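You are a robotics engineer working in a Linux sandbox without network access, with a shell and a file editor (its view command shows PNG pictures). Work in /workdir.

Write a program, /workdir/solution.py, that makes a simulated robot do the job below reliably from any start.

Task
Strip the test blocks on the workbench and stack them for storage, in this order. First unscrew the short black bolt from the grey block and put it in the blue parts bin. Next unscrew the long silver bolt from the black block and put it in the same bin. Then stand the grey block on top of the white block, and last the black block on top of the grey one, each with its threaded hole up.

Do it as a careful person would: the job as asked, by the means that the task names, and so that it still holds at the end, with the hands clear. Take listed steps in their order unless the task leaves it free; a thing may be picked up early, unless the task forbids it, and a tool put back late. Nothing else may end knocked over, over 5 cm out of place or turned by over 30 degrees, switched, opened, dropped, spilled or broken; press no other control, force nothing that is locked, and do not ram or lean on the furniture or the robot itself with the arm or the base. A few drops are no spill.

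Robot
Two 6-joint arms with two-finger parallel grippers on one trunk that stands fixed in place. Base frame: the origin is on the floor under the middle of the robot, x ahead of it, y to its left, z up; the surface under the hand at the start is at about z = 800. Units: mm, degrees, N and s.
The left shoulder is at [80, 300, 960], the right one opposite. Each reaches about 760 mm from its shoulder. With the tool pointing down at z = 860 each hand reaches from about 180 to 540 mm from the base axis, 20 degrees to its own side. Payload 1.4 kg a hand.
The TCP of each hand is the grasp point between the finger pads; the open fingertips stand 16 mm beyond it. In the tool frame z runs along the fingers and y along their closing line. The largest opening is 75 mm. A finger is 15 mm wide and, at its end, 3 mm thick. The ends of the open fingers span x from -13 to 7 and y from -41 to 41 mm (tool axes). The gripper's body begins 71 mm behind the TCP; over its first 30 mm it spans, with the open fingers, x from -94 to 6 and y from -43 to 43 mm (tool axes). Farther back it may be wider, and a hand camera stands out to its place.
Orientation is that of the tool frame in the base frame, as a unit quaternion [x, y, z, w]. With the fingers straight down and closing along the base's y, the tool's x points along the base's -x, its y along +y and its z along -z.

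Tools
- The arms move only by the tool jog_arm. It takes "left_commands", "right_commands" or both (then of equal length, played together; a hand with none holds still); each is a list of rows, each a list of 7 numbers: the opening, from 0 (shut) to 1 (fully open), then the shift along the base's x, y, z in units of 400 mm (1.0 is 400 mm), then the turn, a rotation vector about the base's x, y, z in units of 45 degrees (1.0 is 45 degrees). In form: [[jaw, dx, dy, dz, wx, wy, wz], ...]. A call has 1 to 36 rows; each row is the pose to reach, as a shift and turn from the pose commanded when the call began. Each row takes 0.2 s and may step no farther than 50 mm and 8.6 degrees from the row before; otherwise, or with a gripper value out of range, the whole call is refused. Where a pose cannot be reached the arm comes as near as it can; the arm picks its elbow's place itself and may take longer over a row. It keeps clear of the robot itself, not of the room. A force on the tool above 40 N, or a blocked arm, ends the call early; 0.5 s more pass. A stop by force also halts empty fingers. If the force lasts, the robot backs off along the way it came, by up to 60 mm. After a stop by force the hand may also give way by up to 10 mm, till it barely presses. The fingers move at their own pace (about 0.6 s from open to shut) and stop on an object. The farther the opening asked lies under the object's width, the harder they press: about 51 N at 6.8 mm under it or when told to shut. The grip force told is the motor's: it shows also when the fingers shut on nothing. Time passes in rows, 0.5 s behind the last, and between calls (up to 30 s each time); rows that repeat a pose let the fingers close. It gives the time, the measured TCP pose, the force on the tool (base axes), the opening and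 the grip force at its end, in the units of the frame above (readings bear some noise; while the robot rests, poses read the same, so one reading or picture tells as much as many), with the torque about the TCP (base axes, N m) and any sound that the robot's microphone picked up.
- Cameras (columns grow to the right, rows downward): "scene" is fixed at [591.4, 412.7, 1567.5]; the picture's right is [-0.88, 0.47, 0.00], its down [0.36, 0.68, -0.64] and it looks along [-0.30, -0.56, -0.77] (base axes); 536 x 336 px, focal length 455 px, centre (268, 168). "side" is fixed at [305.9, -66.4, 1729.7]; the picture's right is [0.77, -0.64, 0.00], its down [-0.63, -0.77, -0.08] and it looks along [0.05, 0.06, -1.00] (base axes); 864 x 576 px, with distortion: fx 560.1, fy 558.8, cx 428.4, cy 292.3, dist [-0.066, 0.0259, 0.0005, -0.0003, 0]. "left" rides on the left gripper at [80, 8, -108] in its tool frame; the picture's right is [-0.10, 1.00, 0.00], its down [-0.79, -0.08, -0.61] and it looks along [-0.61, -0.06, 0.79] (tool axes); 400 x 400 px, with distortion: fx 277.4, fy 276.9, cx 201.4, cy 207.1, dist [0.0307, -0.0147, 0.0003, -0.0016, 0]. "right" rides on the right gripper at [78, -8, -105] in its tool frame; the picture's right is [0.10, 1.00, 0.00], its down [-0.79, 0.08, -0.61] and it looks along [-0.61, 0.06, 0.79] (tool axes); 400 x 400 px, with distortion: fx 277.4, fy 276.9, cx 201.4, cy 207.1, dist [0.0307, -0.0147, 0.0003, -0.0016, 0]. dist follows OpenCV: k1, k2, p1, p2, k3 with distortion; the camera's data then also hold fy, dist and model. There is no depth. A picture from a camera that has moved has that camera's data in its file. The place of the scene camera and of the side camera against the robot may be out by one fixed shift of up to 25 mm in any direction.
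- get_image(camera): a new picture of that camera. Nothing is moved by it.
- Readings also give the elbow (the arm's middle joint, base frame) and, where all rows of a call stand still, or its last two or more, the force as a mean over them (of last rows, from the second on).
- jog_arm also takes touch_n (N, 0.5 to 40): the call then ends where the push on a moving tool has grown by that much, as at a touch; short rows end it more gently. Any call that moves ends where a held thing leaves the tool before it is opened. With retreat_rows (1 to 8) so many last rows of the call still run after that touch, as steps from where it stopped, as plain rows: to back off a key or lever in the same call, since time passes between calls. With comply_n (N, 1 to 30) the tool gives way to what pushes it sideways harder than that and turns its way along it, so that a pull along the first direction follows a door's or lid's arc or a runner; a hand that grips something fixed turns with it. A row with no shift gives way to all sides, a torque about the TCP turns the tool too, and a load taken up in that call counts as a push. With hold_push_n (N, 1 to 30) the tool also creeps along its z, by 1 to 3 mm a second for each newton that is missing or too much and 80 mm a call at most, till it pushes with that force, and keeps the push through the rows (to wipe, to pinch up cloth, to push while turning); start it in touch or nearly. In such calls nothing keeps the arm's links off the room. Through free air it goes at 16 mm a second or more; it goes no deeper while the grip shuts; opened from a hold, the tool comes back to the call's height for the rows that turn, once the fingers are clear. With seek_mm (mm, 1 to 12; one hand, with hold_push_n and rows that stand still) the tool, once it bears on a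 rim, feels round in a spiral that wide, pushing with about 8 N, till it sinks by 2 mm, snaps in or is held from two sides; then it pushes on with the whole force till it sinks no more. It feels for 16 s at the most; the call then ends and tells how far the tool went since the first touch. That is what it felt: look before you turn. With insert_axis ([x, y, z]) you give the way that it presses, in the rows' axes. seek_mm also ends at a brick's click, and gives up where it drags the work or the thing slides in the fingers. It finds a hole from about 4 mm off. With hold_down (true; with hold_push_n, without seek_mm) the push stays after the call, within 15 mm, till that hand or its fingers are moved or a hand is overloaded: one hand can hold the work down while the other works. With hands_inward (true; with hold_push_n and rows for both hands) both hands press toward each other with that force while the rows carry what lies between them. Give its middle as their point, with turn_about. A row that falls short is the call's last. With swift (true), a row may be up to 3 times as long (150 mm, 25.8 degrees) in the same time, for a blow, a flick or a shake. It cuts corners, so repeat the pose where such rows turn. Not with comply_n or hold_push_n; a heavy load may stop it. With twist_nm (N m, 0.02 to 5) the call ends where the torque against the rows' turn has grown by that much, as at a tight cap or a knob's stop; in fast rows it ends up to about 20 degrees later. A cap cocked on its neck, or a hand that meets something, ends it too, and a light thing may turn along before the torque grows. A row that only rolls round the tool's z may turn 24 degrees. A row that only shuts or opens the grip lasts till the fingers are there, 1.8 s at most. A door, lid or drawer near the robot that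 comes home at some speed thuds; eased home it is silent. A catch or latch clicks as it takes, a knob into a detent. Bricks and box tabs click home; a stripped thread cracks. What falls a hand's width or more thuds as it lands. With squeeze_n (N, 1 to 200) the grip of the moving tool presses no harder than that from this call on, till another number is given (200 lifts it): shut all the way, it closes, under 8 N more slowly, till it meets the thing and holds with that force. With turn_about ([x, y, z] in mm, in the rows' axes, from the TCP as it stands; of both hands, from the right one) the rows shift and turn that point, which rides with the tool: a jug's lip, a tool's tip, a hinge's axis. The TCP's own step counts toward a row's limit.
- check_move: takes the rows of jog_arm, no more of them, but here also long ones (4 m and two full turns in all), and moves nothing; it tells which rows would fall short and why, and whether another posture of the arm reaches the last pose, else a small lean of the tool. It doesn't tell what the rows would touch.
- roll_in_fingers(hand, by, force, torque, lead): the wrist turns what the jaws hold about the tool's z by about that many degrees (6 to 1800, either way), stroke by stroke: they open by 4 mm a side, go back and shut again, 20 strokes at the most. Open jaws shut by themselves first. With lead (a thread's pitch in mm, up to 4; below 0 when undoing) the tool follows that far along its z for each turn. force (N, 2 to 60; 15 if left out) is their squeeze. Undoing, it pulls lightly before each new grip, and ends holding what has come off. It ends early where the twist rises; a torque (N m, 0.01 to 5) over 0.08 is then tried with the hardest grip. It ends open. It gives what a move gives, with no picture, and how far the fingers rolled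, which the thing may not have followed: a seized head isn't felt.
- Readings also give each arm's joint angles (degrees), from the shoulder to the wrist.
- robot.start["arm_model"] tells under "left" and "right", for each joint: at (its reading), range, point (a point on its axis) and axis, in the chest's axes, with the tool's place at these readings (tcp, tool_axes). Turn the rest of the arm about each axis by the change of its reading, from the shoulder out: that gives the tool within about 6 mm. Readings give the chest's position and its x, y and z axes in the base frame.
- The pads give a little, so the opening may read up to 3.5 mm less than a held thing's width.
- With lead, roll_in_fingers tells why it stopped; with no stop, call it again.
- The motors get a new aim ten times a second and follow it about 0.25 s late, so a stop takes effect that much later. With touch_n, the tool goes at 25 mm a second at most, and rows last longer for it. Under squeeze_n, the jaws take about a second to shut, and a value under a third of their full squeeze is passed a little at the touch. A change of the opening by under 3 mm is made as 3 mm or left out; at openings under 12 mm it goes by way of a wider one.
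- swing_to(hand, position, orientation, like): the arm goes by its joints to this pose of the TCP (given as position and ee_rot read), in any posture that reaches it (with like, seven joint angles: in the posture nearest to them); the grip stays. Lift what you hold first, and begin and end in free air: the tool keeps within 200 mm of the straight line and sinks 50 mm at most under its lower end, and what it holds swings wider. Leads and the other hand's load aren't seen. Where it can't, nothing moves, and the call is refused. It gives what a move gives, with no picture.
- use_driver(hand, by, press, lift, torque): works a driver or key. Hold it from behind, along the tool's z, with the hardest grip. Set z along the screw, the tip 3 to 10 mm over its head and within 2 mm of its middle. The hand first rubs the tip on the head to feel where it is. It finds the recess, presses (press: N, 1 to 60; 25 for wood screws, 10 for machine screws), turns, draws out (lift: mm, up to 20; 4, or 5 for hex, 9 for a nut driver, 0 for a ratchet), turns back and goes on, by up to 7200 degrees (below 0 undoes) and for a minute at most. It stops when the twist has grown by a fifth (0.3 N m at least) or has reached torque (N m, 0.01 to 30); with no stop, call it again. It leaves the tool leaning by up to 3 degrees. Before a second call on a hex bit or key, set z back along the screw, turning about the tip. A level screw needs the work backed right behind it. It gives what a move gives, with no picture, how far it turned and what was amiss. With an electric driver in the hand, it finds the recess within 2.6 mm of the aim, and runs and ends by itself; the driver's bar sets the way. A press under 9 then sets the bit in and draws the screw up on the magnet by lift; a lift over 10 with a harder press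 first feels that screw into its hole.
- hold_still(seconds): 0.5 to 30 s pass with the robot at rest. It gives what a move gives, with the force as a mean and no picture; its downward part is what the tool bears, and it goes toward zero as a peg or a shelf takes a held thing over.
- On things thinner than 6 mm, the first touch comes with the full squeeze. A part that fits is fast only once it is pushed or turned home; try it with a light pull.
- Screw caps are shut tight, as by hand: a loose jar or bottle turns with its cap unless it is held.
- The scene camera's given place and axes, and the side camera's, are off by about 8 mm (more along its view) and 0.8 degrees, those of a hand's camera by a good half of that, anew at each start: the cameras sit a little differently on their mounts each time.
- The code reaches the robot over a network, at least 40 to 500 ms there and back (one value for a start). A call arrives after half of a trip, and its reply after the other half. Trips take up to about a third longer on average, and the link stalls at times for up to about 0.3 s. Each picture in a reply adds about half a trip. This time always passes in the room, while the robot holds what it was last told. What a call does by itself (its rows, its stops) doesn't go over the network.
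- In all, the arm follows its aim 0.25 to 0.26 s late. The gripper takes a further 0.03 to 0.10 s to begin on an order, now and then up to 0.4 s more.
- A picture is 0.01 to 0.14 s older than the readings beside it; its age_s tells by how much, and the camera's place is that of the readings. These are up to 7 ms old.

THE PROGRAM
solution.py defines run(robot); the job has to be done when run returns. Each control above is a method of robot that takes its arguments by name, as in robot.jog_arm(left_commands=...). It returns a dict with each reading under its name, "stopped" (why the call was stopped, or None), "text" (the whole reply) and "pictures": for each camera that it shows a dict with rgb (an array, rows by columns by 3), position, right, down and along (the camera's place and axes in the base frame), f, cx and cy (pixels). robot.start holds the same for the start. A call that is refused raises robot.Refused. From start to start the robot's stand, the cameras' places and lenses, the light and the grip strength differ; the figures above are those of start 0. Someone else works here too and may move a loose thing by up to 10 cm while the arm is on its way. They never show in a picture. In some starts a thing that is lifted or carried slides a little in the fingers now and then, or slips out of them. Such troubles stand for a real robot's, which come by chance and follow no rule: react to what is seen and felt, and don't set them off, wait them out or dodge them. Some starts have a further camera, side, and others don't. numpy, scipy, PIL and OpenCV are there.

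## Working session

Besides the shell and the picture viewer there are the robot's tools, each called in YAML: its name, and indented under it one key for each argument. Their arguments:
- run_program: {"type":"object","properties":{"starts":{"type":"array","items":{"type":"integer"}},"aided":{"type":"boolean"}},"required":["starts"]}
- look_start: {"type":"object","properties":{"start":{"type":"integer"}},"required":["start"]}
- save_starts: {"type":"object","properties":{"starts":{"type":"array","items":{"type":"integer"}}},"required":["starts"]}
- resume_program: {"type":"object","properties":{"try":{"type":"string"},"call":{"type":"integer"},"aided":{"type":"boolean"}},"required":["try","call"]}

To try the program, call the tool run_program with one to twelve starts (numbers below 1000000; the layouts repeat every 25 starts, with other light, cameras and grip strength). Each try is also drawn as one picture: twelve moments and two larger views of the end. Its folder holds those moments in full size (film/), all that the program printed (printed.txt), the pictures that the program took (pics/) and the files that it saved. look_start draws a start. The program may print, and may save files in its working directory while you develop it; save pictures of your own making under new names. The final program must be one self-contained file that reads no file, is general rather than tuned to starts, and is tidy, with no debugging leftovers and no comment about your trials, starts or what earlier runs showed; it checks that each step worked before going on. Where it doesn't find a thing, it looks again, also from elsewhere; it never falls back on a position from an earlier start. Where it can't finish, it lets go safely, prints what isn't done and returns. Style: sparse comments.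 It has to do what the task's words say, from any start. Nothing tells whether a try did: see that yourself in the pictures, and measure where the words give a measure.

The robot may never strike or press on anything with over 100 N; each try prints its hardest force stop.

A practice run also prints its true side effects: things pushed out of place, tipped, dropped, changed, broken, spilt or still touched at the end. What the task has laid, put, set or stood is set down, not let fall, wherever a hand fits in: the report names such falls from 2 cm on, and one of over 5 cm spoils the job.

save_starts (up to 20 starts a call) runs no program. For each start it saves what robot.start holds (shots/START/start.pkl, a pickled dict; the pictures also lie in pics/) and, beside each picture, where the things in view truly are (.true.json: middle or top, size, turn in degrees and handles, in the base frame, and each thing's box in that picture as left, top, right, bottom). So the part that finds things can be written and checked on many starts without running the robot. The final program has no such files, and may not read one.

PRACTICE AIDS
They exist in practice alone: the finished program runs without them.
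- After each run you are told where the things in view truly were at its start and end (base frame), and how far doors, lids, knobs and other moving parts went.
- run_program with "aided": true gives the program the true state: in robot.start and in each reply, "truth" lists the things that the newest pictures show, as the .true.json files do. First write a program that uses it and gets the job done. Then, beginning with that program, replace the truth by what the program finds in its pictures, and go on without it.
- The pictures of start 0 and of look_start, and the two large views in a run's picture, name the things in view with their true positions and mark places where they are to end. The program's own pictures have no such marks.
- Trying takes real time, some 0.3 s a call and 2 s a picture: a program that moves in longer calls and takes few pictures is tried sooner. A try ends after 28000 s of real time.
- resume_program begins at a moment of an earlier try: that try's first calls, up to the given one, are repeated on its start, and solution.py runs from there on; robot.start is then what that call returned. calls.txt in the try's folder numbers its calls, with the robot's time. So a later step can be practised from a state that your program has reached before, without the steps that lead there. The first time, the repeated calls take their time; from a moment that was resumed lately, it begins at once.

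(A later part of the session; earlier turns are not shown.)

```bash
cd /workdir && tail -c +55800 solution.py
```

```text
, 10, 3.0, 1)
        if not hand.lower(40):
            raise Trouble(f"the {name} block found no footing")
        self.where[name] = rested(hand.pose @ held)
        self.let_go(hand)

    def free_places(self, name):
        """Poses on the bench that leave room around the block, nearest first."""
        T, boxes = rested(self.where[name]), self.boxes(name)
        spots = [np.array([x, y, TABLE + 20]) for x in np.arange(NEAREST, 500, 15) for y in np.arange(-300, 301, 15)]
        for p in sorted(spots, key=lambda p: norm(p - middle(T))):
            if clearance(p[None], boxes, bench=False) > 78:
                yield shifted(T, (p - middle(T)) * [1, 1, 0])

    def relay(self, name, places, batch=6):
        """Work toward carrying a block to one of the first of the places; returns False if there is no way."""
        for _ in range(6):
            targets = [(P, -0.05 * gap(P, self.where[name])) for P in itertools.islice(places, batch)]
            plans = [(plan, hand) for hand in self.hands if (plan := self.plan_carry(hand, name, targets))]
            if plans:
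                hand = max(plans, key=lambda p: p[0][0])[1]
                before, T = self.where[name], self.locate(hand, name)
                plan = self.plan_carry(hand, name, targets) if before[:3, 2] @ T[:3, 2] > 0.7 else None
                if plan:
                    self.shift_block(hand, name, T, plan)
                return True
        if name not in self.rough:
            return False
        hand, top = self.nearer_hand(name), self.stack[-1]
        if top != name and gap(self.where[top], self.where[name]) < 160:
            self.locate(hand, top)
        self.locate(hand, name)
        return True

    def central_places(self, name):
        """Some free poses between the arms, at two yaws."""
        places = itertools.islice(self.free_places(name), 0, None, 4)
        return [yawed(P, turn) for P in sorted(places, key=lambda P: abs(middle(P)[1])) for turn in (0, 45)]

    def stand_up(self, name):
        """Roll a block that lies on its side or head by a quarter turn, or first turn it so that this can be done."""
        T = self.where[name]
        ends = [turned(T, R) for R in TURNS if 0.5 < turned(T, R)[2, 2] - T[2, 2] < 1.5]
        ends = {tuple(S[2, :3].round()): rested(S) for S in ends}.values()

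        def rolls(P):
            there = [shifted(S, (middle(P) - middle(S)) * [1, 1, 0]) for S in ends]
            return [yawed(S, turn) for S in there for turn in range(0, 360, 30)]

        def can_roll(P):
            return any(self.plan_carry(hand, name, [(S, 0) for S in rolls(P)]) for hand in self.hands)

        places = itertools.islice(self.free_places(name), 0, None, 5)
        if self.relay(name, (S for P in places for S in rolls(P)), 12 * len(ends)):
            return
        places = (yawed(P, a) for P in self.central_places(name)[:12] for a in (0, 90, -90))
        if not self.relay(name, (P for P in places if self.supposing(name, P, lambda: can_roll(P))), 3):
            raise Trouble(f"the {name} block cannot be stood up")

    def plan_stacking(self, name, hands):
        base = self.where[self.stack[-1]]
        likings = (0, 4, 8, 4) if name == ORDER[1] else (3, 0, 3, 0)  # crossed steps make the stack lean less
        targets = [(base @ standing(0, 0, 90 * i, BLOCK[2]), liking) for i, liking in enumerate(likings)]
        plans = [(plan, hand) for hand in hands if (plan := self.plan_carry(hand, name, targets))]
        return max(plans, key=lambda p: p[0][0], default=(None, None))

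    def supposing(self, name, P, test):
        """The result of test() if the block stood at P."""
        T, self.where[name] = self.where[name], P
        result = test()
        self.where[name] = T
        return result

    def stack_block(self, name):
        base = self.stack[-1]
        plan, hand = self.plan_stacking(name, self.hands)
        if plan is not None:
            B = self.locate(hand, base)
            T = self.locate(hand, name)
            plan, hand = self.plan_stacking(name, [hand])
        if plan is None:
            stackable = lambda: self.plan_stacking(name, self.hands)[0] is not None
            places = (P for P in self.central_places(name)[:40] if self.supposing(name, P, stackable))
            if not self.relay(name, places, 3):
                raise Trouble(f"the {name} block cannot be brought to the stack")
            return
        _, grip, width, target = plan
        on_base, self.stack_at = inv(self.where[base]) @ target, target[:2, 3]
        level = T[2, 3] - self.floor(name)
        held = self.pick(hand, name, T, grip, width)
        over = shifted(backed(B @ on_base @ inv(held), 40), [0, 0, 16])
        self.approach(hand, held, over, shifted(target, [0, 0, TABLE + level + 30 - target[2, 3]]) @ inv(held))
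        for i, above in enumerate((14, 8)):
            view = hand.look()
            held = self.held_pose(hand, view, held)
            B = self.track(view, base, B, loose=(1.5, 8.0, 3.0))
            hand.move(shifted(B @ on_base @ inv(held), above * B[:3, 2]), 15, 1.5, 3 - i)
        if not hand.lower(24):
            raise Trouble(f"the {name} block found no footing")
        self.where[name] = self.where[base] @ on_base
        self.stack.append(name)
        self.placed = len(self.stack)
        self.let_go(hand)
        self.locate(hand, name)

    def approach(self, hand, held, over, low):
        """Carry the block low to the foot of the stack, then up and over it, watching that it doesn't slide."""
        ahead = over[:3, 2] * [1, 1, 0] - over[:3, 0] * [1, 1, 0]
        boxes, cloud, ways = self.boxes(), self.cloud(hand), []
        for turn in (0, 30, -30, 60, -60, 90, -90):
            foot = shifted(low, -105 * rot([0, 0, turn]) @ ahead / norm(ahead))
            top = pose(over[:3, :3], [*foot[:2, 3], over[2, 3] - 15])
            if min(hand.margin(foot), hand.margin(top)) > 3 and clearance(apply(foot, cloud), boxes) > 18:
                ways.append((foot, top))
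        if not ways:
            self.refuge = hand.pose
            return self.go(hand, over)
        foot, top = min(ways, key=lambda way: gap(way[0], hand.pose))
        self.go(hand, foot)
        held = self.held_pose(hand, hand.look(), held)
        hand.move(top, 25, 6.0, 1)
        self.held_pose(hand, hand.look(), held)
        self.refuge = top
        hand.line(over)

    # Bolts

    def screwing_margin(self, hand, T, name):
        p = apply(T, [*HOLE, BLOCK[2] + BOLTS[name][1] + 30])
        if norm(p[:2] - hand.chain.points[0][:2]) < 240:
            return -90.0
        return min(hand.margin(tool_at(p, hand.heading(p) + turn, 0)) for turn in (-STROKE / 2, 0, STROKE / 2))

    def plan_drop(self, hand, reach):
        """The best (score, tool pose in the bin's frame) to lay down a bolt that sticks out by reach."""
        B, boxes, cloud, best = self.where["bin"], self.boxes(), gripper_cloud(25), None
        options = itertools.product((20, 0, -20), range(-60, 61, 15), range(10, 61, 10), (0, 12, 24))
        for x, heading, tilt, lift in options:
            local = backed(tool_at([x, 0, BIN_FLOOR + 2 + lift], heading, tilt), reach)
            liking = -0.6 * lift + 0.1 * min(tilt, 40) - 0.05 * abs(x - 10)
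            if best and liking + 26 < best[0]:
                continue
            way = [self.way_in(B @ local, d) for d in (0, 20, 40, 70)]
            margin = min(hand.margin(way[0]) - 7, hand.margin(way[-1]) - 2)
            if margin >= 0:
                room = min(clearance(apply(T, cloud), boxes) for T in way) - 4
                score = liking + min(margin, 10) + 2 * min(room, 8)
                if room >= 0 and (best is None or score > best[0]):
                    best = score, local, lift
        return best

    @staticmethod
    def way_in(G, distance):
        return shifted(backed(G, distance), [0, 0, distance / 2])

    def strip(self, name):
        drops = [(drop[0], hand) for hand in self.hands if (drop := self.plan_drop(hand, BOLTS[name][0]))]
        if not drops:
            raise Trouble("the bin is out of reach")
        hand = max(drops, key=lambda d: d[0] + 10 * (self.screwing_margin(d[1], self.where[name], name) > 7))[1]
        if self.screwing_margin(hand, self.where[name], name) > 4:
            T = self.locate(hand, name)
            if self.screwing_margin(hand, self.where[name], name) > 7:
                return self.unscrew(hand, name, T)
        places = (P for P in self.free_places(name) if self.screwing_margin(hand, P, name) > 14)
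        if not self.relay(name, places):
            raise Trouble(f"the {name} block cannot be brought within reach")

    def bite(self, name):
        """How far the fingertips reach below the top of the bolt's head."""
        return min(16.0, self.heads[name] - 8)

    def over_bolt(self, hand, T, name, axis, above=0.0):
        """The pose at which a stroke begins."""
        p = apply(T, [*HOLE, BLOCK[2] + self.heads[name]])
        R = leaning(axis) @ tool_at(p, hand.heading(p) - STROKE / 2, 0)[:3, :3]
        return pose(R, p + axis * (16 - self.bite(name) + above))

    @staticmethod
    def fit_turned(view, starts, axis, loose):
        """Refit a block that may have turned about its bolt."""
        fit = lambda T: track_block(view, T, pose(leaning(axis), T[:3, 3]), loose)
        seen = max(map(fit, starts), key=lambda s: s.score)
        if seen.score > 0.6:
            return seen
        turns = [T @ MOUTH @ standing(0, 0, a, 0) @ inv(MOUTH) for T in starts for a in range(0, 360, 10)]
        best = max((fit_block(view, T, T, (9, 6, 4, 2.5), loose) for T in turns), key=lambda s: s.score)
        return max(seen, fit(best.T), key=lambda s: s.score)

    def follow_turn(self, view, name, T, axis):
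        """Follow the block between strokes; what it has turned along, its bolt has not come out."""
        seen = self.fit_turned(view, [T], axis, (2.0, 5.0, 90.0))
        if gap(seen.T @ MOUTH, T @ MOUTH) > 22:
            raise Trouble(f"the {name} block has been moved")
        now = self.confirm(view, name, seen, seen.T)
        self.heads[name] -= PITCH * (wrap(yaw_of(now) - yaw_of(T) - 60) + 60) / 360
        return now

    @staticmethod
    def stroke(hand, turn, shift, press=0.0, rows=22):
        """Roll the tool to the left by turn while it swings aside by shift."""
        A = hand.pose
        path, side = [A], shift - A[:3, 2] * (shift @ A[:3, 2])
        for t in np.arange(1, rows + 1) / rows:
            R = rot(-turn * t * A[:3, 2])
            along = t * (shift - side) + A[:3, 2] * press * min(1, 10 * (1 - t))
            path.append(pose(R @ A[:3, :3], A[:3, 3] + (side - R @ side) / 2 + along))
        hand.play(A, path)

    def unscrew(self, hand, name, T):
        hand.jaw = 34.0
        axis, misses = UP, 0
        self.go(hand, self.over_bolt(hand, T, name, axis, 45))
        for above in (22, 0):
            T = self.track(hand.look(), name, T, standing(0, 0, 0), (3.0, 10.0, 90.0))
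            axis = (axis + T[:3, 2]) / norm(axis + T[:3, 2])
            hand.move(self.over_bolt(hand, T, name, axis, above))
        foot = lambda T: (T @ MOUTH)[:3, 3] * [1, 1, 0]
        anchor, due, bias, nearly_out = foot(T), None, np.zeros(3), False
        for _ in range(45):
            for _ in range(3):
                view = hand.look()
                T = self.follow_turn(view, name, T, axis)
                if due is not None:  # a grip beside the bolt's axis makes the block creep
                    bias, due = limited(bias + 0.3 * limited(due - foot(T), 6.0), 3.5), None
                axis = (3 * axis + T[:3, 2]) / norm(3 * axis + T[:3, 2])
                G = shifted(self.over_bolt(hand, T, name, axis), bias - 1.5 * misses * axis)
                hand.settle(G, 1.8, 2)
                if norm((G - view.tool)[:3, 3]) < 7:
                    break
            if self.screwing_margin(hand, self.where[name], name) < 0:
                raise Trouble(f"the {name} block has crept out of reach")
            hand.grip(0, squeeze_n=20)
            if not 8 < hand.opening < 14.5:
                hand.grip(34.0)
                misses += 1
                if misses < 4:
                    continue
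                if self.heads[name] - BOLTS[name][1] > THREAD:
                    del self.heads[name]
                raise Trouble(f"the fingers find no bolt in the {name} block")
            misses, gripped = 0, hand.pose
            shift = limited(anchor - foot(T), 9.0)
            due = foot(T) + 0.3 * shift
            self.stroke(hand, STROKE, shift + axis * PITCH / 2, PRESS)
            self.heads[name] += PITCH * STROKE / 360
            nearly_out = nearly_out or self.heads[name] - BOLTS[name][1] > THREAD
            if nearly_out and self.comes_free(hand, name, T, gripped, axis):
                return
            hand.jaw = 34.0
            self.stroke(hand, -STROKE, -shift)
        raise Trouble(f"the bolt of the {name} block does not come out")

    def comes_free(self, hand, name, T, gripped, axis):
        """Pull the gripped bolt up a little and see whether the block stays behind."""
        B, loose = hand.pose, (4.0, 8.0, 90.0)
        view = hand.look()
        T = self.fit_turned(view, [shifted(T, (B - gripped)[:3, 3] * [1, 1, 0])], axis, loose).T
        depth = (inv(view.tool) @ T @ MOUTH)[2, 3]
        for lift in (8, 20):
            hand.move(shifted(B, lift * axis), 4.0, 2.0, 2)
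            view = hand.look()
            rise = view.tool[:3, 3] - B[:3, 3]
            seen = self.fit_turned(view, [T, shifted(T, rise)], T[:3, 2], loose)
            parted = (inv(view.tool) @ seen.T @ MOUTH)[2, 3] - depth
            if hand.opening < 3:
                raise Trouble("the bolt slipped out of the fingers")
            if seen.score < 0.42 or not 0.6 * (rise @ axis) < parted < 1.3 * (rise @ axis) + 2:
                hand.move(B, 4.0, 1.5, 3)
                return False
        reach = BOLTS[name][0] + 16 - self.bite(name)
        del self.heads[name]
        hand.take(np.linspace([0, 0, 10], [0, 0, reach], 6))
        hand.grip(0, squeeze_n=200)
        return True

    def see_bin(self, view):
        seen = sight_bin(view, self.where["bin"])
        return seen.T if seen and seen.score > 0.5 and seen.shown > 0.55 else None

    def find_bin(self, hand, least_tilt=15):
        """Look at the bin; returns the bolts that show in it."""
        for distance in (170, 230, 290):
            view = self.look_at(hand, apply(self.where["bin"], [-10, 0, 30]), distance, least_tilt)
            B = self.see_bin(view)
            if B is not None:
                self.update("bin", B)
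                return bolts_in_bin(view, B)
        raise Trouble("cannot find the bin")

    def put_in_bin(self, hand, name):
        drop = self.plan_drop(hand, hand.load[:, 2].max())
        if drop is None:
            raise Trouble("the bin is out of reach")
        _, local, lift = drop
        B = self.where["bin"]
        self.go(hand, hand.eased(self.way_in(B @ local, 75), 12))
        for distance, most in ((40, 40), (12, 15)):
            seen = self.see_bin(hand.look())
            if seen is None or gap(seen, B) > most or abs(wrap(yaw_of(seen) - yaw_of(B))) > 12:
                raise Trouble("the bin is not where it was")
            B = seen
            self.update("bin", B)
            hand.move(hand.eased(self.way_in(B @ local, distance), distance / 4), 15, 2.0, 2)
        hand.move(shifted(B @ local, [0, 0, 6]), 10, 2.0, 2)
        hand.lower(25 + lift)
        hand.release(22.0)
        hand.line(hand.eased(self.way_in(B @ local, 75), 18), 15)
        view = hand.look()
        B = self.see_bin(view)
        if B is not None and name in bolts_in_bin(view, B):
            self.binned.append(name)

    def fetch_bolt(self, name):
        """Find a bolt that is neither in its block nor in a hand, and pick it up unless it lies in the bin."""
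        bin_at, block_at = self.where["bin"][:3, 3], self.where[name][:3, 3]
        hands = sorted(self.hands, key=lambda hand: -hand.sign * bin_at[1])
        for hand in hands:
            hand.jaw = FULL
            if name in self.find_bin(hand, 0):
                return self.binned.append(name)
        between = (block_at + bin_at) / 2
        for aside in ((0, 0), (-110, 0), (0, 130), (0, -130), (110, 0), (-110, 150), (-110, -150)):
            point = np.array([*(between[:2] + aside), TABLE])
            for hand in hands:
                P = self.search_bolt(hand, name, point)
                if P is not None:
                    return self.pinch_bolt(name, P)
        self.binned.append(name)
        self.undone.append(f"the bolt of the {name} block was lost and is not seen in the bin")

    def search_bolt(self, hand, name, point):
        """Look for the bolt on the bench around point and on the blocks."""
        view, found = self.look_at(hand, point, 150, 0), []
        covered = resized(blue_mask(view), 2)
        for block in ORDER:
            seen = self.spot(view, block, [35])
            T = seen.T if seen else self.where[block]
            for lo, hi in self.block_boxes(block):
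                covered |= view.outline(apply(T, box_points(lo, hi)), 2 if seen else 14)
            if seen and block not in self.heads:
                found += sight_bolts(view, name, top_corners(T).mean(0) + 3 * UP, 17)
        for seen in sight_bolts(view, name, point + 4 * UP, 140):
            if not view.sample(covered, view.project(apply(seen.T, [[-8, 0, 0], [0, 0, 0], [8, 0, 0]]))).any():
                found.append(seen)
        found = [s for s in found if s.score > BOLT_CONTRAST[name] and all(gap(s.T, P) > 30 for P in self.dead_ends)]
        return max(found, key=lambda s: s.score).T if found else None

    def plan_pinch(self, hand, P):
        """The best (score, tool pose in the bolt's frame) to take a lying bolt between the fingertips."""
        boxes, cloud, plans = self.boxes(), gripper_cloud(30), []
        for side, skew, tilt in itertools.product((0, 180), (0, 20, -20, 40, -40), range(-40, 41, 10)):
            local = backed(tool_at([0, 0, 0], side + skew, tilt), 13)
            way = [backed(P @ local, d) for d in (0, 30, 60, 90)]
            margin = min(hand.margin(way[0]) - 6, hand.margin(way[-1]) - 2)
            if margin >= 0:
                room = min(clearance(apply(shifted(T, 8 * UP), cloud), boxes, bench=False) for T in way) - 1
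                if room >= 0:
                    plans.append((min(margin, 10) + min(room, 10) - 0.2 * abs(skew) - 0.15 * abs(tilt), local))
        return max(plans, key=lambda p: p[0], default=None)

    def pinch_bolt(self, name, P):
        plans = [(plan, hand) for hand in self.hands if (plan := self.plan_pinch(hand, P))]
        if not plans:
            block = min(ORDER[1:], key=lambda block: gap(self.where[block], P))
            places = (Q for Q in self.free_places(block) if gap(Q, P) > 130)
            if gap(self.where[block], P) > 110 or not self.relay(block, places):
                self.dead_ends.append(P)
            return
        (_, local), hand = max(plans, key=lambda p: p[0][0])
        self.take_turn(hand)
        hand.jaw = 30.0
        self.go(hand, backed(P @ local, 90))
        for on, reach in ((45, 32), (14, 12)):
            seen = sight_bolts(hand.look(), name, P[:3, 3], reach)
            if not seen or seen[0].score < 0.6 * BOLT_CONTRAST[name]:
                return self.dead_ends.append(P)
            P = pose(rot([0, 0, wrap(yaw_of(seen[0].T) - yaw_of(P), 180)]) @ P[:3, :3], seen[0].T[:3, 3])
            hand.move(shifted(backed(P @ local, on - 14), 14 * UP), 15, 1.5)
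        hand.lower(30)
        hand.line(shifted(hand.pose, 7 * UP), 4.0)
        hand.grip(0, squeeze_n=200)
        if not 3 < hand.opening < 14.5:
            raise Trouble(f"the grip on the bolt of the {name} block failed")
        hand.take(np.linspace([-1, 0, 0], [1, 0, 0], 7) @ local[:3, :3] * BOLTS[name][0] / 2 + [0, 0, 13])
        hand.move(backed(hand.pose, 40), 10, 5.0, 1)

    # The whole job

    def recover(self):
        """Get the hands free and clear after a mishap, and take stock."""
        for hand in self.hands:
            if hand.holds and hand.opening < 20:
                hand.line(shifted(hand.pose, [0, 0, 30]))
                return self.find_bin(hand)
            self.empty(hand)
        self.survey(self.stack_at)
        self.placed = min(self.placed, len(self.stack))

    def empty(self, hand):
        if hand.holds:
            if self.refuge is not None:
                hand.line(shifted(hand.pose, [0, 0, 12]))
                hand.line(pose(hand.pose[:3, :3], [*self.refuge[:2, 3], hand.pose[2, 3]]), 15)
            hand.lower(250, 7.0)
        if hand.pose[2, 3] < 1030:
            hand.release(FULL if hand.opening > 40 else max(hand.opening, 22.0))
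            hand.line(backed(hand.pose, 50), 15)
            hand.line(shifted(hand.pose, [0, 0, 40]))
        hand.load, hand.jaw, self.refuge = None, FULL, None

    def unstack(self):
        """Take off a block that has come to lie on the stack without being set there."""
        if not self.relay(self.stack[-1], self.free_places(self.stack[-1])):
            self.placed = len(self.stack)

    def next_step(self):
        """What is to be done next, in words and as a function."""
        busy = [hand for hand in self.hands if hand.holds]
        if len(self.stack) > self.placed:
            return f"setting the {self.stack[-1]} block squarely on the stack", self.unstack
        for name in ORDER:
            if not upright(self.where[name]) and not busy:
                return f"standing up the {name} block", lambda: self.stand_up(name)
        for name in BOLTS:
            if name in self.heads:
                return f"unscrewing the bolt of the {name} block", lambda: self.strip(name)
            if name not in self.binned:
                step = (lambda: self.put_in_bin(busy[0], name)) if busy else (lambda: self.fetch_bolt(name))
                return f"putting the bolt of the {name} block in the bin", step
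        for name in ORDER:
            if name not in self.stack:
                return f"stacking the {name} block", lambda: self.stack_block(name)
        return None, None

    def work(self):
        doing, troubles = "finding the blocks and the bin", 0
        for _ in range(60):
            try:
                if self.upset:
                    self.recover()
                elif not self.where:
                    self.calibrate()
                    self.survey()
                self.upset = False
                doing, step = self.next_step()
                if step is None:
                    return
                step()
            except MISHAPS as why:
                print(f"Trouble while {doing}: {why}")
                self.upset, troubles = True, troubles + 1
                if troubles == 12:
                    break
        self.undone.append(f"{doing}, and all that comes after it")

    def finish(self):
        for hand in self.hands:
            for step in (self.empty, self.park) if self.upset else (self.park,):
                try:
                    step(hand)
                except MISHAPS as why:
                    print(f"Trouble while clearing the {hand.name} hand: {why}")


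def run(robot):
    job = Job(robot)
    job.work()
    job.finish()
    print("Not done: " + "; ".join(job.undone) if job.undone else "Done.")
```

```bash
cd /workdir && cat dev/sheet.py; python dev/sheet.py 034; ls runs/034_start500000 runs/034_start500000/film; cat runs/034_*/printed.txt | sort | uniq -c
```

```text
import sys,glob,json,cv2,numpy as np
tiles=[]
runs=[r for a in sys.argv[1:] for r in sorted(glob.glob(f'/workdir/runs/{a}*'))]
for r in runs:
    pics=sorted(glob.glob(r+'/pics/*_left.png'))
    info=lambda p: json.load(open(p[:-3]+'json'))
    def over_stack(p):
        c=info(p); return c['position'][2]>1090 and c['position'][1]>60
    before=[p for p in pics[:-6] if over_stack(p)][-1]
    t=np.hstack([cv2.resize(cv2.imread(p)[:220,90:310],(130,130),interpolation=cv2.INTER_AREA) for p in (before,pics[-1])])
    cv2.putText(t,r.split('start')[-1],(3,14),0,0.5,(0,0,255),1); tiles.append(t)
while len(tiles)%4: tiles.append(np.zeros_like(tiles[0]))
cv2.imwrite('/workdir/m.png',np.vstack([np.hstack(tiles[i:i+4]) for i in range(0,len(tiles),4)]))
runs/034_start500000:
calls.txt
film
film.png
pics
printed.txt
solution.py

runs/034_start500000/film:
00_0s.png
01_18s.png
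02_63s.png
03_93s.png
04_123s.png
05_156s.png
06_213s.png
07_271s.png
08_345s.png
09_432s.png
10_571s.png
11_690s.png
     12 Done.
```

View /workdir/m.png

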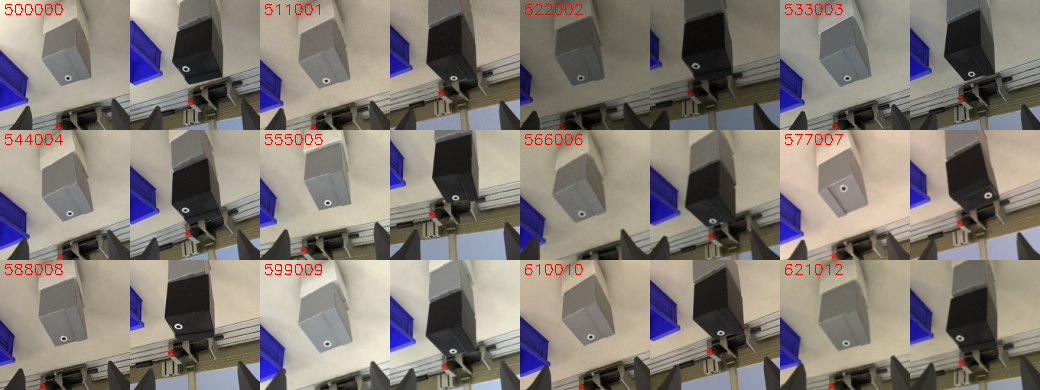

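run_program:
  starts: [632013,643014,654015,665016,676017,687018,698019,709020,720021,731022,742023,753024]

```text
start 632013: the program ran to its end; ended at 796 s after 422 calls; force stops 0; side effects: none; picture: runs/035_start632013/film.png
truly, at the start (base frame, mm): test block middle [430.0, 50.0, 834.0], turned -90.0 degrees; short bolt middle [422.0, 32.0, 870.0], turned -90.0 degrees; parts bin middle [589.0, -50.0, 838.0], turned -90.0 degrees; test block middle [430.0, -150.0, 834.0], turned -90.0 degrees; long bolt middle [422.0, -168.0, 880.0], turned -90.0 degrees; test block middle [550.0, 170.0, 834.0], turned -90.0 degrees; dowel pin middle [572.0, -629.0, 831.0], turned -90.0 degrees; dowel pin middle [572.0, -657.0, 831.0], turned -90.0 degrees; dowel pin middle [572.0, -685.0, 831.0], turned -90.0 degrees; pin rack middle [572.0, -685.0, 811.0], turned -90.0 degrees
truly, at the end (base frame, mm): test block middle [553.0, 169.0, 901.0], turned -1.0 degrees; short bolt middle [586.0, -70.0, 808.0], turned -64.0 degrees; parts bin middle [590.0, -50.0, 838.0], turned -90.0 degrees; test block middle [549.0, 166.0, 967.0], turned -1.0 degrees; long bolt middle [584.0, -61.0, 807.0], turned 103.0 degrees; test block middle [550.0, 170.0, 834.0], turned -90.0 degrees; dowel pin middle [572.0, -629.0, 831.0], turned -90.0 degrees; dowel pin middle [572.0, -657.0, 831.0], turned -90.0 degrees
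truly, parts that move: vise release button slides from 0 (shut) to 6 (open) mm: -0 at the start, -0 to -0 on the way, -0 at the end; vise handle turns from 0 (shut) to 360 (open) degrees: 0 at the start, 0 to 0 on the way, 0 at the end; vise jaw slides from 0 (shut) to 97 (open) mm: 61.6 at the start, 61.6 to 61.6 on the way, 61.6 at the end
Done.

start 643014: the program ran to its end; ended at 781 s after 414 calls; force stops 0; side effects: none; picture: runs/035_start643014/film.png
truly, at the start (base frame, mm): test block middle [430.0, 0.0, 834.0], turned -90.0 degrees; short bolt middle [422.0, -18.0, 870.0], turned -90.0 degrees; parts bin middle [589.0, -100.0, 838.0], turned -90.0 degrees; test block middle [430.0, -200.0, 834.0], turned -90.0 degrees; long bolt middle [422.0, -218.0, 880.0], turned -90.0 degrees; test block middle [550.0, 120.0, 834.0], turned -90.0 degrees; dowel pin middle [572.0, -679.0, 831.0], turned -90.0 degrees
truly, at the end (base frame, mm): test block middle [552.0, 119.0, 901.0], turned 0.0 degrees; short bolt middle [599.0, -83.0, 808.0], turned -113.0 degrees; parts bin middle [590.0, -100.0, 838.0], turned -90.0 degrees; test block middle [555.0, 116.0, 968.0], turned -91.0 degrees; long bolt middle [599.0, -93.0, 807.0], turned -104.0 degrees; test block middle [550.0, 120.0, 834.0], turned -90.0 degrees
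truly, parts that move: vise release button slides from 0 (shut) to 6 (open) mm: -0 at the start, -0 to -0 on the way, -0 at the end; vise handle turns from 0 (shut) to 360 (open) degrees: 0 at the start, 0 to 0 on the way, 0 at the end; vise jaw slides from 0 (shut) to 97 (open) mm: 61.6 at the start, 61.6 to 61.6 on the way, 61.6 at the end
Done.

start 654015: the program ran to its end; ended at 756 s after 400 calls; force stops 0; side effects: none; picture: runs/035_start654015/film.png
truly, at the start (base frame, mm): test block middle [430.0, 50.0, 834.0], turned -90.0 degrees; short bolt middle [422.0, 32.0, 870.0], turned -90.0 degrees; parts bin middle [589.0, -50.0, 838.0], turned -90.0 degrees; test block middle [430.0, -150.0, 834.0], turned -90.0 degrees; long bolt middle [422.0, -168.0, 880.0], turned -90.0 degrees; test block middle [550.0, 170.0, 834.0], turned -90.0 degrees; dowel pin middle [572.0, -629.0, 831.0], turned -90.0 degrees; pin rack middle [572.0, -685.0, 811.0], turned -90.0 degrees
truly, at the end (base frame, mm): test block middle [550.0, 170.0, 900.0], turned 0.0 degrees; short bolt middle [570.0, -59.0, 808.0], turned 125.0 degrees; parts bin middle [590.0, -50.0, 838.0], turned -90.0 degrees; test block middle [549.0, 168.0, 967.0], turned 0.0 degrees; long bolt middle [574.0, -38.0, 807.0], turned -80.0 degrees; test block middle [550.0, 170.0, 834.0], turned -90.0 degrees; dowel pin middle [572.0, -629.0, 831.0], turned -90.0 degrees; dowel pin middle [572.0, -657.0, 831.0], turned -90.0 degrees
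truly, parts that move: vise release button slides from 0 (shut) to 6 (open) mm: -0 at the start, -0 to -0 on the way, -0 at the end; vise handle turns from 0 (shut) to 360 (open) degrees: 0 at the start, 0 to 0 on the way, 0 at the end; vise jaw slides from 0 (shut) to 97 (open) mm: 61.6 at the start, 61.6 to 61.6 on the way, 61.6 at the end
Done.

start 665016: the program ran to its end; ended at 779 s after 413 calls; force stops 0; side effects: none; picture: runs/035_start665016/film.png
truly, at the start (base frame, mm): test block middle [430.0, 0.0, 834.0], turned -90.0 degrees; short bolt middle [422.0, -18.0, 870.0], turned -90.0 degrees; parts bin middle [589.0, -100.0, 838.0], turned -90.0 degrees; test block middle [430.0, -200.0, 834.0], turned -90.0 degrees; long bolt middle [422.0, -218.0, 880.0], turned -90.0 degrees; test block middle [550.0, 120.0, 834.0], turned -90.0 degrees; dowel pin middle [572.0, -679.0, 831.0], turned -90.0 degrees; dowel pin middle [572.0, -707.0, 831.0], turned -90.0 degrees
truly, at the end (base frame, mm): test block middle [553.0, 121.0, 901.0], turned 0.0 degrees; short bolt middle [606.0, -96.0, 808.0], turned -161.0 degrees; parts bin middle [591.0, -99.0, 838.0], turned -90.0 degrees; test block middle [551.0, 117.0, 967.0], turned 0.0 degrees; long bolt middle [567.0, -105.0, 807.0], turned -85.0 degrees; test block middle [550.0, 120.0, 834.0], turned -90.0 degrees
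truly, parts that move: vise release button slides from 0 (shut) to 6 (open) mm: -0 at the start, -0 to -0 on the way, -0 at the end; vise handle turns from 0 (shut) to 360 (open) degrees: 0 at the start, 0 to 0 on the way, 0 at the end; vise jaw slides from 0 (shut) to 97 (open) mm: 61.6 at the start, 61.6 to 61.6 on the way, 61.6 at the end
Done.

start 676017: the program ran to its end; ended at 752 s after 392 calls; force stops 0; side effects: none; picture: runs/035_start676017/film.png
truly, at the start (base frame, mm): test block middle [430.0, 50.0, 834.0], turned -90.0 degrees; short bolt middle [422.0, 32.0, 870.0], turned -90.0 degrees; parts bin middle [589.0, -50.0, 838.0], turned -90.0 degrees; test block middle [430.0, -150.0, 834.0], turned -90.0 degrees; long bolt middle [422.0, -168.0, 880.0], turned -90.0 degrees; test block middle [550.0, 170.0, 834.0], turned -90.0 degrees; dowel pin middle [572.0, -629.0, 831.0], turned -90.0 degrees; dowel pin middle [572.0, -657.0, 831.0], turned -90.0 degrees; dowel pin middle [572.0, -685.0, 831.0], turned -90.0 degrees; pin rack middle [572.0, -685.0, 811.0], turned -90.0 degrees
truly, at the end (base frame, mm): test block middle [554.0, 171.0, 901.0], turned 0.0 degrees; short bolt middle [580.0, -26.0, 808.0], turned 72.0 degrees; parts bin middle [590.0, -50.0, 838.0], turned -90.0 degrees; test block middle [550.0, 169.0, 967.0], turned -88.0 degrees; long bolt middle [582.0, -38.0, 807.0], turned -11.0 degrees; test block middle [550.0, 170.0, 834.0], turned -90.0 degrees; dowel pin middle [572.0, -629.0, 831.0], turned -90.0 degrees; dowel pin middle [572.0, -657.0, 831.0], turned -90.0 degrees
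truly, parts that move: vise release button slides from 0 (shut) to 6 (open) mm: -0 at the start, -0 to -0 on the way, -0 at the end; vise handle turns from 0 (shut) to 360 (open) degrees: 0 at the start, 0 to 0 on the way, 0 at the end; vise jaw slides from 0 (shut) to 97 (open) mm: 61.6 at the start, 61.6 to 61.6 on the way, 61.6 at the end
Done.

start 687018: the program ran to its end; ended at 915 s after 447 calls; force stops 0; side effects: none; picture: runs/035_start687018/film.png
truly, at the start (base frame, mm): test block middle [430.0, 50.0, 834.0], turned -90.0 degrees; short bolt middle [422.0, 32.0, 870.0], turned -90.0 degrees; parts bin middle [589.0, -50.0, 838.0], turned -90.0 degrees; test block middle [430.0, -150.0, 834.0], turned -90.0 degrees; long bolt middle [422.0, -168.0, 880.0], turned -90.0 degrees; test block middle [550.0, 170.0, 834.0], turned -90.0 degrees; dowel pin middle [572.0, -629.0, 831.0], turned -90.0 degrees; dowel pin middle [572.0, -657.0, 831.0], turned -90.0 degrees; dowel pin middle [572.0, -685.0, 831.0], turned -90.0 degrees; pin rack middle [572.0, -685.0, 811.0], turned -90.0 degrees
truly, at the end (base frame, mm): test block middle [552.0, 170.0, 901.0], turned 1.0 degrees; short bolt middle [570.0, -61.0, 808.0], turned 115.0 degrees; parts bin middle [589.0, -50.0, 838.0], turned -90.0 degrees; test block middle [554.0, 174.0, 968.0], turned -93.0 degrees; long bolt middle [587.0, -24.0, 807.0], turned -104.0 degrees; test block middle [550.0, 170.0, 834.0], turned -90.0 degrees; dowel pin middle [572.0, -629.0, 831.0], turned -90.0 degrees; dowel pin middle [572.0, -657.0, 831.0], turned -90.0 degrees
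truly, parts that move: vise release button slides from 0 (shut) to 6 (open) mm: -0 at the start, -0 to -0 on the way, -0 at the end; vise handle turns from 0 (shut) to 360 (open) degrees: 0 at the start, 0 to 0 on the way, 0 at the end; vise jaw slides from 0 (shut) to 97 (open) mm: 61.6 at the start, 61.6 to 61.6 on the way, 61.6 at the end
Trouble while stacking the grey block: stopped in row 10 (left hand): the held thing left the tool; the commanded pose is now the measured one
Done.

start 698019: the program ran to its end; ended at 894 s after 380 calls; force stops 0; side effects: none; picture: runs/035_start698019/film.png
truly, at the start (base frame, mm): test block middle [430.0, 50.0, 834.0], turned -90.0 degrees; short bolt middle [422.0, 32.0, 870.0], turned -90.0 degrees; parts bin middle [589.0, -50.0, 838.0], turned -90.0 degrees; test block middle [430.0, -150.0, 834.0], turned -90.0 degrees; long bolt middle [422.0, -168.0, 880.0], turned -90.0 degrees; test block middle [550.0, 170.0, 834.0], turned -90.0 degrees
truly, at the end (base frame, mm): test block middle [550.0, 172.0, 900.0], turned 0.0 degrees; short bolt middle [584.0, -49.0, 808.0], turned 100.0 degrees; parts bin middle [590.0, -50.0, 838.0], turned -90.0 degrees; test block middle [554.0, 169.0, 967.0], turned -1.0 degrees; long bolt middle [564.0, -67.0, 807.0], turned 71.0 degrees; test block middle [550.0, 170.0, 834.0], turned -90.0 degrees; dowel pin middle [572.0, -629.0, 831.0], turned -90.0 degrees; dowel pin middle [572.0, -657.0, 831.0], turned -90.0 degrees
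truly, parts that move: vise release button slides from 0 (shut) to 6 (open) mm: -0 at the start, -0 to -0 on the way, -0 at the end; vise handle turns from 0 (shut) to 360 (open) degrees: 0 at the start, 0 to 0 on the way, 0 at the end; vise jaw slides from 0 (shut) to 97 (open) mm: 61.6 at the start, 61.6 to 61.6 on the way, 61.6 at the end
Done.

start 709020: the program ran to its end; ended at 898 s after 393 calls; force stops 0; side effects: none; picture: runs/035_start709020/film.png
truly, at the start (base frame, mm): test block middle [430.0, 50.0, 834.0], turned -90.0 degrees; short bolt middle [422.0, 32.0, 870.0], turned -90.0 degrees; parts bin middle [589.0, -50.0, 838.0], turned -90.0 degrees; test block middle [430.0, -150.0, 834.0], turned -90.0 degrees; long bolt middle [422.0, -168.0, 880.0], turned -90.0 degrees; test block middle [550.0, 170.0, 834.0], turned -90.0 degrees
truly, at the end (base frame, mm): test block middle [552.0, 170.0, 901.0], turned 0.0 degrees; short bolt middle [578.0, -58.0, 808.0], turned -177.0 degrees; parts bin middle [590.0, -50.0, 838.0], turned -90.0 degrees; test block middle [547.0, 168.0, 967.0], turned -88.0 degrees; long bolt middle [571.0, -44.0, 807.0], turned -177.0 degrees; test block middle [550.0, 170.0, 834.0], turned -90.0 degrees; dowel pin middle [572.0, -629.0, 831.0], turned -90.0 degrees
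truly, parts that move: vise release button slides from 0 (shut) to 6 (open) mm: -0 at the start, -0 to -0 on the way, -0 at the end; vise handle turns from 0 (shut) to 360 (open) degrees: 0 at the start, 0 to 0 on the way, 0 at the end; vise jaw slides from 0 (shut) to 97 (open) mm: 61.6 at the start, 61.6 to 61.6 on the way, 61.6 at the end
Done.

start 720021: the program ran to its end; ended at 736 s after 399 calls; force stops 0; side effects: bolt was dropped, not set down; long bolt was let fall 5 cm into its place; picture: runs/035_start720021/film.png
truly, at the start (base frame, mm): test block middle [430.0, 50.0, 834.0], turned -90.0 degrees; short bolt middle [422.0, 32.0, 870.0], turned -90.0 degrees; parts bin middle [589.0, -50.0, 838.0], turned -90.0 degrees; test block middle [430.0, -150.0, 834.0], turned -90.0 degrees; long bolt middle [422.0, -168.0, 880.0], turned -90.0 degrees; test block middle [550.0, 170.0, 834.0], turned -90.0 degrees
truly, at the end (base frame, mm): test block middle [550.0, 171.0, 900.0], turned -90.0 degrees; short bolt middle [593.0, -65.0, 808.0], turned 73.0 degrees; parts bin middle [589.0, -50.0, 838.0], turned -90.0 degrees; test block middle [547.0, 171.0, 967.0], turned -90.0 degrees; long bolt middle [591.0, -50.0, 807.0], turned 94.0 degrees; test block middle [550.0, 170.0, 834.0], turned -90.0 degrees; dowel pin middle [572.0, -629.0, 831.0], turned -90.0 degrees; dowel pin middle [572.0, -657.0, 831.0], turned -90.0 degrees
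truly, parts that move: vise release button slides from 0 (shut) to 6 (open) mm: -0 at the start, -0 to -0 on the way, -0 at the end; vise handle turns from 0 (shut) to 360 (open) degrees: 0 at the start, 0 to 0 on the way, 0 at the end; vise jaw slides from 0 (shut) to 97 (open) mm: 61.6 at the start, 61.6 to 61.6 on the way, 61.6 at the end
Trouble while putting the bolt of the black block in the bin: the bin is not where it was
Done.

start 731022: the program ran to its end; ended at 952 s after 394 calls; force stops 0; side effects: none; picture: runs/035_start731022/film.png
truly, at the start (base frame, mm): test block middle [430.0, 50.0, 834.0], turned -90.0 degrees; short bolt middle [422.0, 32.0, 870.0], turned -90.0 degrees; parts bin middle [589.0, -50.0, 838.0], turned -90.0 degrees; test block middle [430.0, -150.0, 834.0], turned -90.0 degrees; long bolt middle [422.0, -168.0, 880.0], turned -90.0 degrees; test block middle [550.0, 170.0, 834.0], turned -90.0 degrees; dowel pin middle [572.0, -629.0, 831.0], turned -90.0 degrees; dowel pin middle [572.0, -657.0, 831.0], turned -90.0 degrees; pin rack middle [572.0, -685.0, 811.0], turned -90.0 degrees
truly, at the end (base frame, mm): test block middle [556.0, 169.0, 901.0], turned 0.0 degrees; short bolt middle [580.0, -53.0, 808.0], turned 177.0 degrees; parts bin middle [589.0, -50.0, 838.0], turned -90.0 degrees; test block middle [552.0, 170.0, 967.0], turned -89.0 degrees; long bolt middle [580.0, -27.0, 807.0], turned -86.0 degrees; test block middle [550.0, 170.0, 834.0], turned -90.0 degrees; dowel pin middle [572.0, -629.0, 831.0], turned -90.0 degrees; dowel pin middle [572.0, -657.0, 831.0], turned -90.0 degrees
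truly, parts that move: vise release button slides from 0 (shut) to 6 (open) mm: -0 at the start, -0 to -0 on the way, -0 at the end; vise handle turns from 0 (shut) to 360 (open) degrees: 0 at the start, 0 to 0 on the way, 0 at the end; vise jaw slides from 0 (shut) to 97 (open) mm: 61.6 at the start, 61.6 to 61.6 on the way, 61.6 at the end
Done.

start 742023: the program ran to its end; ended at 750 s after 403 calls; force stops 0; side effects: none; picture: runs/035_start742023/film.png
truly, at the start (base frame, mm): test block middle [430.0, 50.0, 834.0], turned -90.0 degrees; short bolt middle [422.0, 32.0, 870.0], turned -90.0 degrees; parts bin middle [589.0, -50.0, 838.0], turned -90.0 degrees; test block middle [430.0, -150.0, 834.0], turned -90.0 degrees; long bolt middle [422.0, -168.0, 880.0], turned -90.0 degrees; test block middle [550.0, 170.0, 834.0], turned -90.0 degrees; pin rack middle [572.0, -685.0, 811.0], turned -90.0 degrees
truly, at the end (base frame, mm): test block middle [553.0, 169.0, 901.0], turned 0.0 degrees; short bolt middle [594.0, -60.0, 808.0], turned 103.0 degrees; parts bin middle [590.0, -50.0, 838.0], turned -90.0 degrees; test block middle [555.0, 167.0, 968.0], turned 1.0 degrees; long bolt middle [581.0, -46.0, 807.0], turned 176.0 degrees; test block middle [550.0, 170.0, 834.0], turned -90.0 degrees; dowel pin middle [572.0, -629.0, 831.0], turned -90.0 degrees; dowel pin middle [572.0, -657.0, 831.0], turned -90.0 degrees
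truly, parts that move: vise release button slides from 0 (shut) to 6 (open) mm: -0 at the start, -0 to -0 on the way, -0 at the end; vise handle turns from 0 (shut) to 360 (open) degrees: 0 at the start, 0 to 0 on the way, 0 at the end; vise jaw slides from 0 (shut) to 97 (open) mm: 61.6 at the start, 61.6 to 61.6 on the way, 61.6 at the end
Done.

start 753024: the program ran to its end; ended at 928 s after 447 calls; force stops 0; side effects: none; picture: runs/035_start753024/film.png
truly, at the start (base frame, mm): test block middle [430.0, 50.0, 834.0], turned -90.0 degrees; short bolt middle [422.0, 32.0, 870.0], turned -90.0 degrees; parts bin middle [589.0, -50.0, 838.0], turned -90.0 degrees; test block middle [430.0, -150.0, 834.0], turned -90.0 degrees; long bolt middle [422.0, -168.0, 880.0], turned -90.0 degrees; test block middle [550.0, 170.0, 834.0], turned -90.0 degrees
truly, at the end (base frame, mm): test block middle [552.0, 169.0, 901.0], turned 0.0 degrees; short bolt middle [582.0, -47.0, 808.0], turned -174.0 degrees; parts bin middle [591.0, -49.0, 838.0], turned -90.0 degrees; test block middle [550.0, 166.0, 967.0], turned -1.0 degrees; long bolt middle [572.0, -59.0, 807.0], turned -92.0 degrees; test block middle [550.0, 170.0, 834.0], turned -90.0 degrees; dowel pin middle [572.0, -629.0, 831.0], turned -90.0 degrees; dowel pin middle [572.0, -657.0, 831.0], turned -90.0 degrees
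truly, parts that move: vise release button slides from 0 (shut) to 6 (open) mm: -0 at the start, -0 to -0 on the way, -0 at the end; vise handle turns from 0 (shut) to 360 (open) degrees: 0 at the start, 0 to 0 on the way, 0 at the end; vise jaw slides from 0 (shut) to 97 (open) mm: 61.6 at the start, 61.6 to 61.6 on the way, 61.6 at the end
Done.
```

```bash
cd /workdir/runs/035_start720021 && wc calls.txt && grep -n "" calls.txt | sed -n 1,3p | cut -c1-400; ls pics | tail -60 | tr '\n' ' '; cat /workdir/dev/showv.py; cat /workdir/dev/stub.py; cat /workdir/dev/runner.py
```

```text
 399 1596 7978 calls.txt
1:1 1.4 s jog_arm
2:2 2.8 s jog_arm
3:3 4.2 s jog_arm
316_right.json 316_right.png 320_right.json 320_right.png 323_right.json 323_right.png 326_right.json 326_right.png 329_right.json 329_right.png 331_right.json 331_right.png 334_right.json 334_right.png 346_right.json 346_right.png 349_left.json 349_left.png 351_left.json 351_left.png 353_left.json 353_left.png 358_left.json 358_left.png 364_left.json 364_left.png 370_left.json 370_left.png 373_left.json 373_left.png 376_left.json 376_left.png 378_left.json 378_left.png 383_left.json 383_left.png 395_left.json 395_left.png 397_left.json 397_left.png 399_left.json 399_left.png 401_left.json 401_left.png 404_left.json 404_left.png 411_left.json 411_left.png 418_left.json 418_left.png 420_left.json 420_left.png 423_left.json 423_left.png 425_left.json 425_left.png 430_left.json 430_left.png 442_left.json 442_left.png import sys,pickle,numpy as np,cv2
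def show(run,idx,cols=4,size=320,out='/workdir/m.png'):
    V=pickle.load(open(f'/workdir/runs/{run}/views.pkl','rb')); ims=[]
    for i in idx:
        im=cv2.resize(V[i]['rgb'][...,::-1].copy(),(size,size),interpolation=cv2.INTER_AREA)
        cv2.putText(im,f"v{i} n{V[i]['n']} o{V[i]['opening']:.1f}",(3,14),0,0.5,(0,255,255),1); ims.append(im)
    while len(ims)%cols: ims.append(np.zeros_like(ims[0]))
    cv2.imwrite(out,np.vstack([np.hstack(ims[i:i+cols]) for i in range(0,len(ims),cols)]))
if __name__=='__main__':
    idx=[int(a) for a in sys.argv[2:]]; show(sys.argv[1],idx,min(4,len(idx)))
import sys; sys.path.insert(0,'/workdir/dev'); import runner
def run(robot): runner.main(robot)
import sys,pickle,time,traceback,os
import numpy as np
import p_job,p_hand
np.set_printoptions(suppress=True,precision=1,linewidth=200,legacy='1.25')
def short(t): return f"{t['name'][:5]}{np.round(t['centre']).astype(int).tolist()}y{t['yaw']:.0f}t{t['tilt']:.0f}".replace(' ','')
def main(robot,fn=None):
    out=open('notes.txt','w'); views=[]; st={'n':0,'rig':None,'T':[]}; t0=time.time()
    def fmt(x):
        if isinstance(x,(float,np.floating)): return f'{x:.2f}'
        if isinstance(x,str) and x=='TRUE':
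            h=min(st['rig'].hands,key=lambda h:h.pose[2,3]).pose[:3,3]
            return ' '.join(short(t) for t in st['T'] if np.linalg.norm(np.subtract(t['centre'],h)[:2])<60)
        return str(x).replace('np.float64','').replace('array','')
    def note(*a):
        if a and a[0]=='CHECKPOINT':
            job=a[1]; job.rig.robot=None; pickle.dump(job,open(f"job_{st['n']}.pkl",'wb')); job.rig.robot=robot; a=a[:1]
        print(f"[{st['n']} {st['rig'].state['clock'] if st['rig'] else 0:.0f}s v{len(views)-1}]",*map(fmt,a),file=out,flush=True)
    p_job.NOTE[0]=note
    call=p_hand.Rig.call; last={}
    def mycall(self,tool,**kw):
        st['n']+=1; st['rig']=self
        r=call(self,tool,**kw)
        if r.get('stopped'): note('STOP',r['stopped'])
        for k in r:
            if 'sound' in k or 'heard' in k: note('EXTRA',k,r[k])
        if 'truth' in r:
            T=[t for t in r['truth'] if t['name'][:4] in('test','shor','long','part')]
            st['T']=T; old=last.get('T',[])
            new=[t for t in T if not any(t['name']==o['name'] and np.linalg.norm(np.subtract(t['centre'],o['centre']))<25 and abs(t['tilt']-o['tilt'])<25 for o in old)]
            if new: note('TRUTH',*map(short,new))
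            last['T']=[t if t in new else min(old,key=lambda o:(o['name']!=t['name'])*1e3+np.linalg.norm(np.subtract(t['centre'],o['centre']))) for t in T]
        return r
    p_hand.Rig.call=mycall
    look=p_hand.Hand.look
    def mylook(self,*a,**k):
        v=look(self,*a,**k); views.append(dict(n=st['n'],hand=self.name,T=v.T.copy(),tool=v.tool.copy(),K=v.K,dist=v.dist,opening=self.opening,free=np.packbits(v.free),rgb=v.rgb.astype('u1'),truth=self.rig.state.get('truth'))); return v
    p_hand.Hand.look=mylook
    try:
        job=None
        if 'arm_model' not in robot.start or robot.start['clock']>1:
            path=open('/workdir/dev/resume.txt').read().strip()
            job=pickle.load(open(path,'rb')); job.rig.robot=robot; st['n']=int(path.split('_')[-1][:-4]); st['rig']=job.rig
            note('resumed',path,robot.start['clock'],job.rig.state['clock'])
        (fn or p_job.run)(robot,job)
    except Exception:
        note(traceback.format_exc()); print(traceback.format_exc()[-150:])
    finally:
        note('real time',time.time()-t0); pickle.dump(views,open('views.pkl','wb'))
```

```bash
cd /workdir/runs/035_start720021 && sed -n 270,345p calls.txt | cut -c1-260
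```

```text
270 592.5 s jog_arm
271 592.5 s get_image
272 593.5 s jog_arm
273 596.0 s jog_arm
274 601.2 s jog_arm
275 601.3 s get_image
276 602.6 s jog_arm
277 603.4 s jog_arm
278 604.2 s jog_arm
279 604.2 s get_image
280 605.9 s jog_arm
281 606.6 s jog_arm
282 606.7 s get_image
283 608.0 s jog_arm
284 613.3 s jog_arm
285 613.3 s get_image
286 614.5 s jog_arm
287 616.1 s jog_arm
288 616.1 s get_image
289 618.5 s jog_arm
290 618.5 s get_image
291 620.5 s jog_arm
292 621.3 s jog_arm
293 621.4 s get_image
294 622.8 s jog_arm
295 623.6 s jog_arm
296 624.3 s jog_arm
297 625.4 s jog_arm
298 626.2 s jog_arm
299 627.0 s jog_arm
300 627.9 s jog_arm
301 629.1 s jog_arm
302 630.4 s jog_arm
303 632.8 s jog_arm
304 632.9 s get_image
305 637.6 s jog_arm
306 640.4 s jog_arm
307 640.5 s get_image
308 643.4 s jog_arm
309 643.7 s get_image
310 646.1 s jog_arm
311 646.2 s get_image
312 647.7 s jog_arm
313 648.5 s jog_arm
314 649.2 s jog_arm
315 650.0 s jog_arm
316 650.1 s get_image
317 651.0 s jog_arm
318 652.4 s jog_arm
319 653.1 s jog_arm
320 653.9 s jog_arm
321 654.7 s jog_arm
322 654.7 s get_image
323 655.8 s jog_arm
324 656.6 s jog_arm
325 657.8 s jog_arm
326 659.2 s jog_arm
327 660.1 s jog_arm
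328 660.2 s get_image
329 662.7 s jog_arm
330 662.8 s get_image
331 664.1 s jog_arm
332 664.9 s jog_arm
333 665.0 s get_image
334 666.7 s jog_arm
335 666.8 s get_image
336 668.5 s jog_arm
337 669.3 s jog_arm
338 670.1 s jog_arm
339 670.9 s jog_arm
340 670.9 s get_image
341 672.0 s jog_arm
342 672.8 s jog_arm
343 673.5 s jog_arm
344 674.7 s jog_arm
345 675.9 s jog_arm
```

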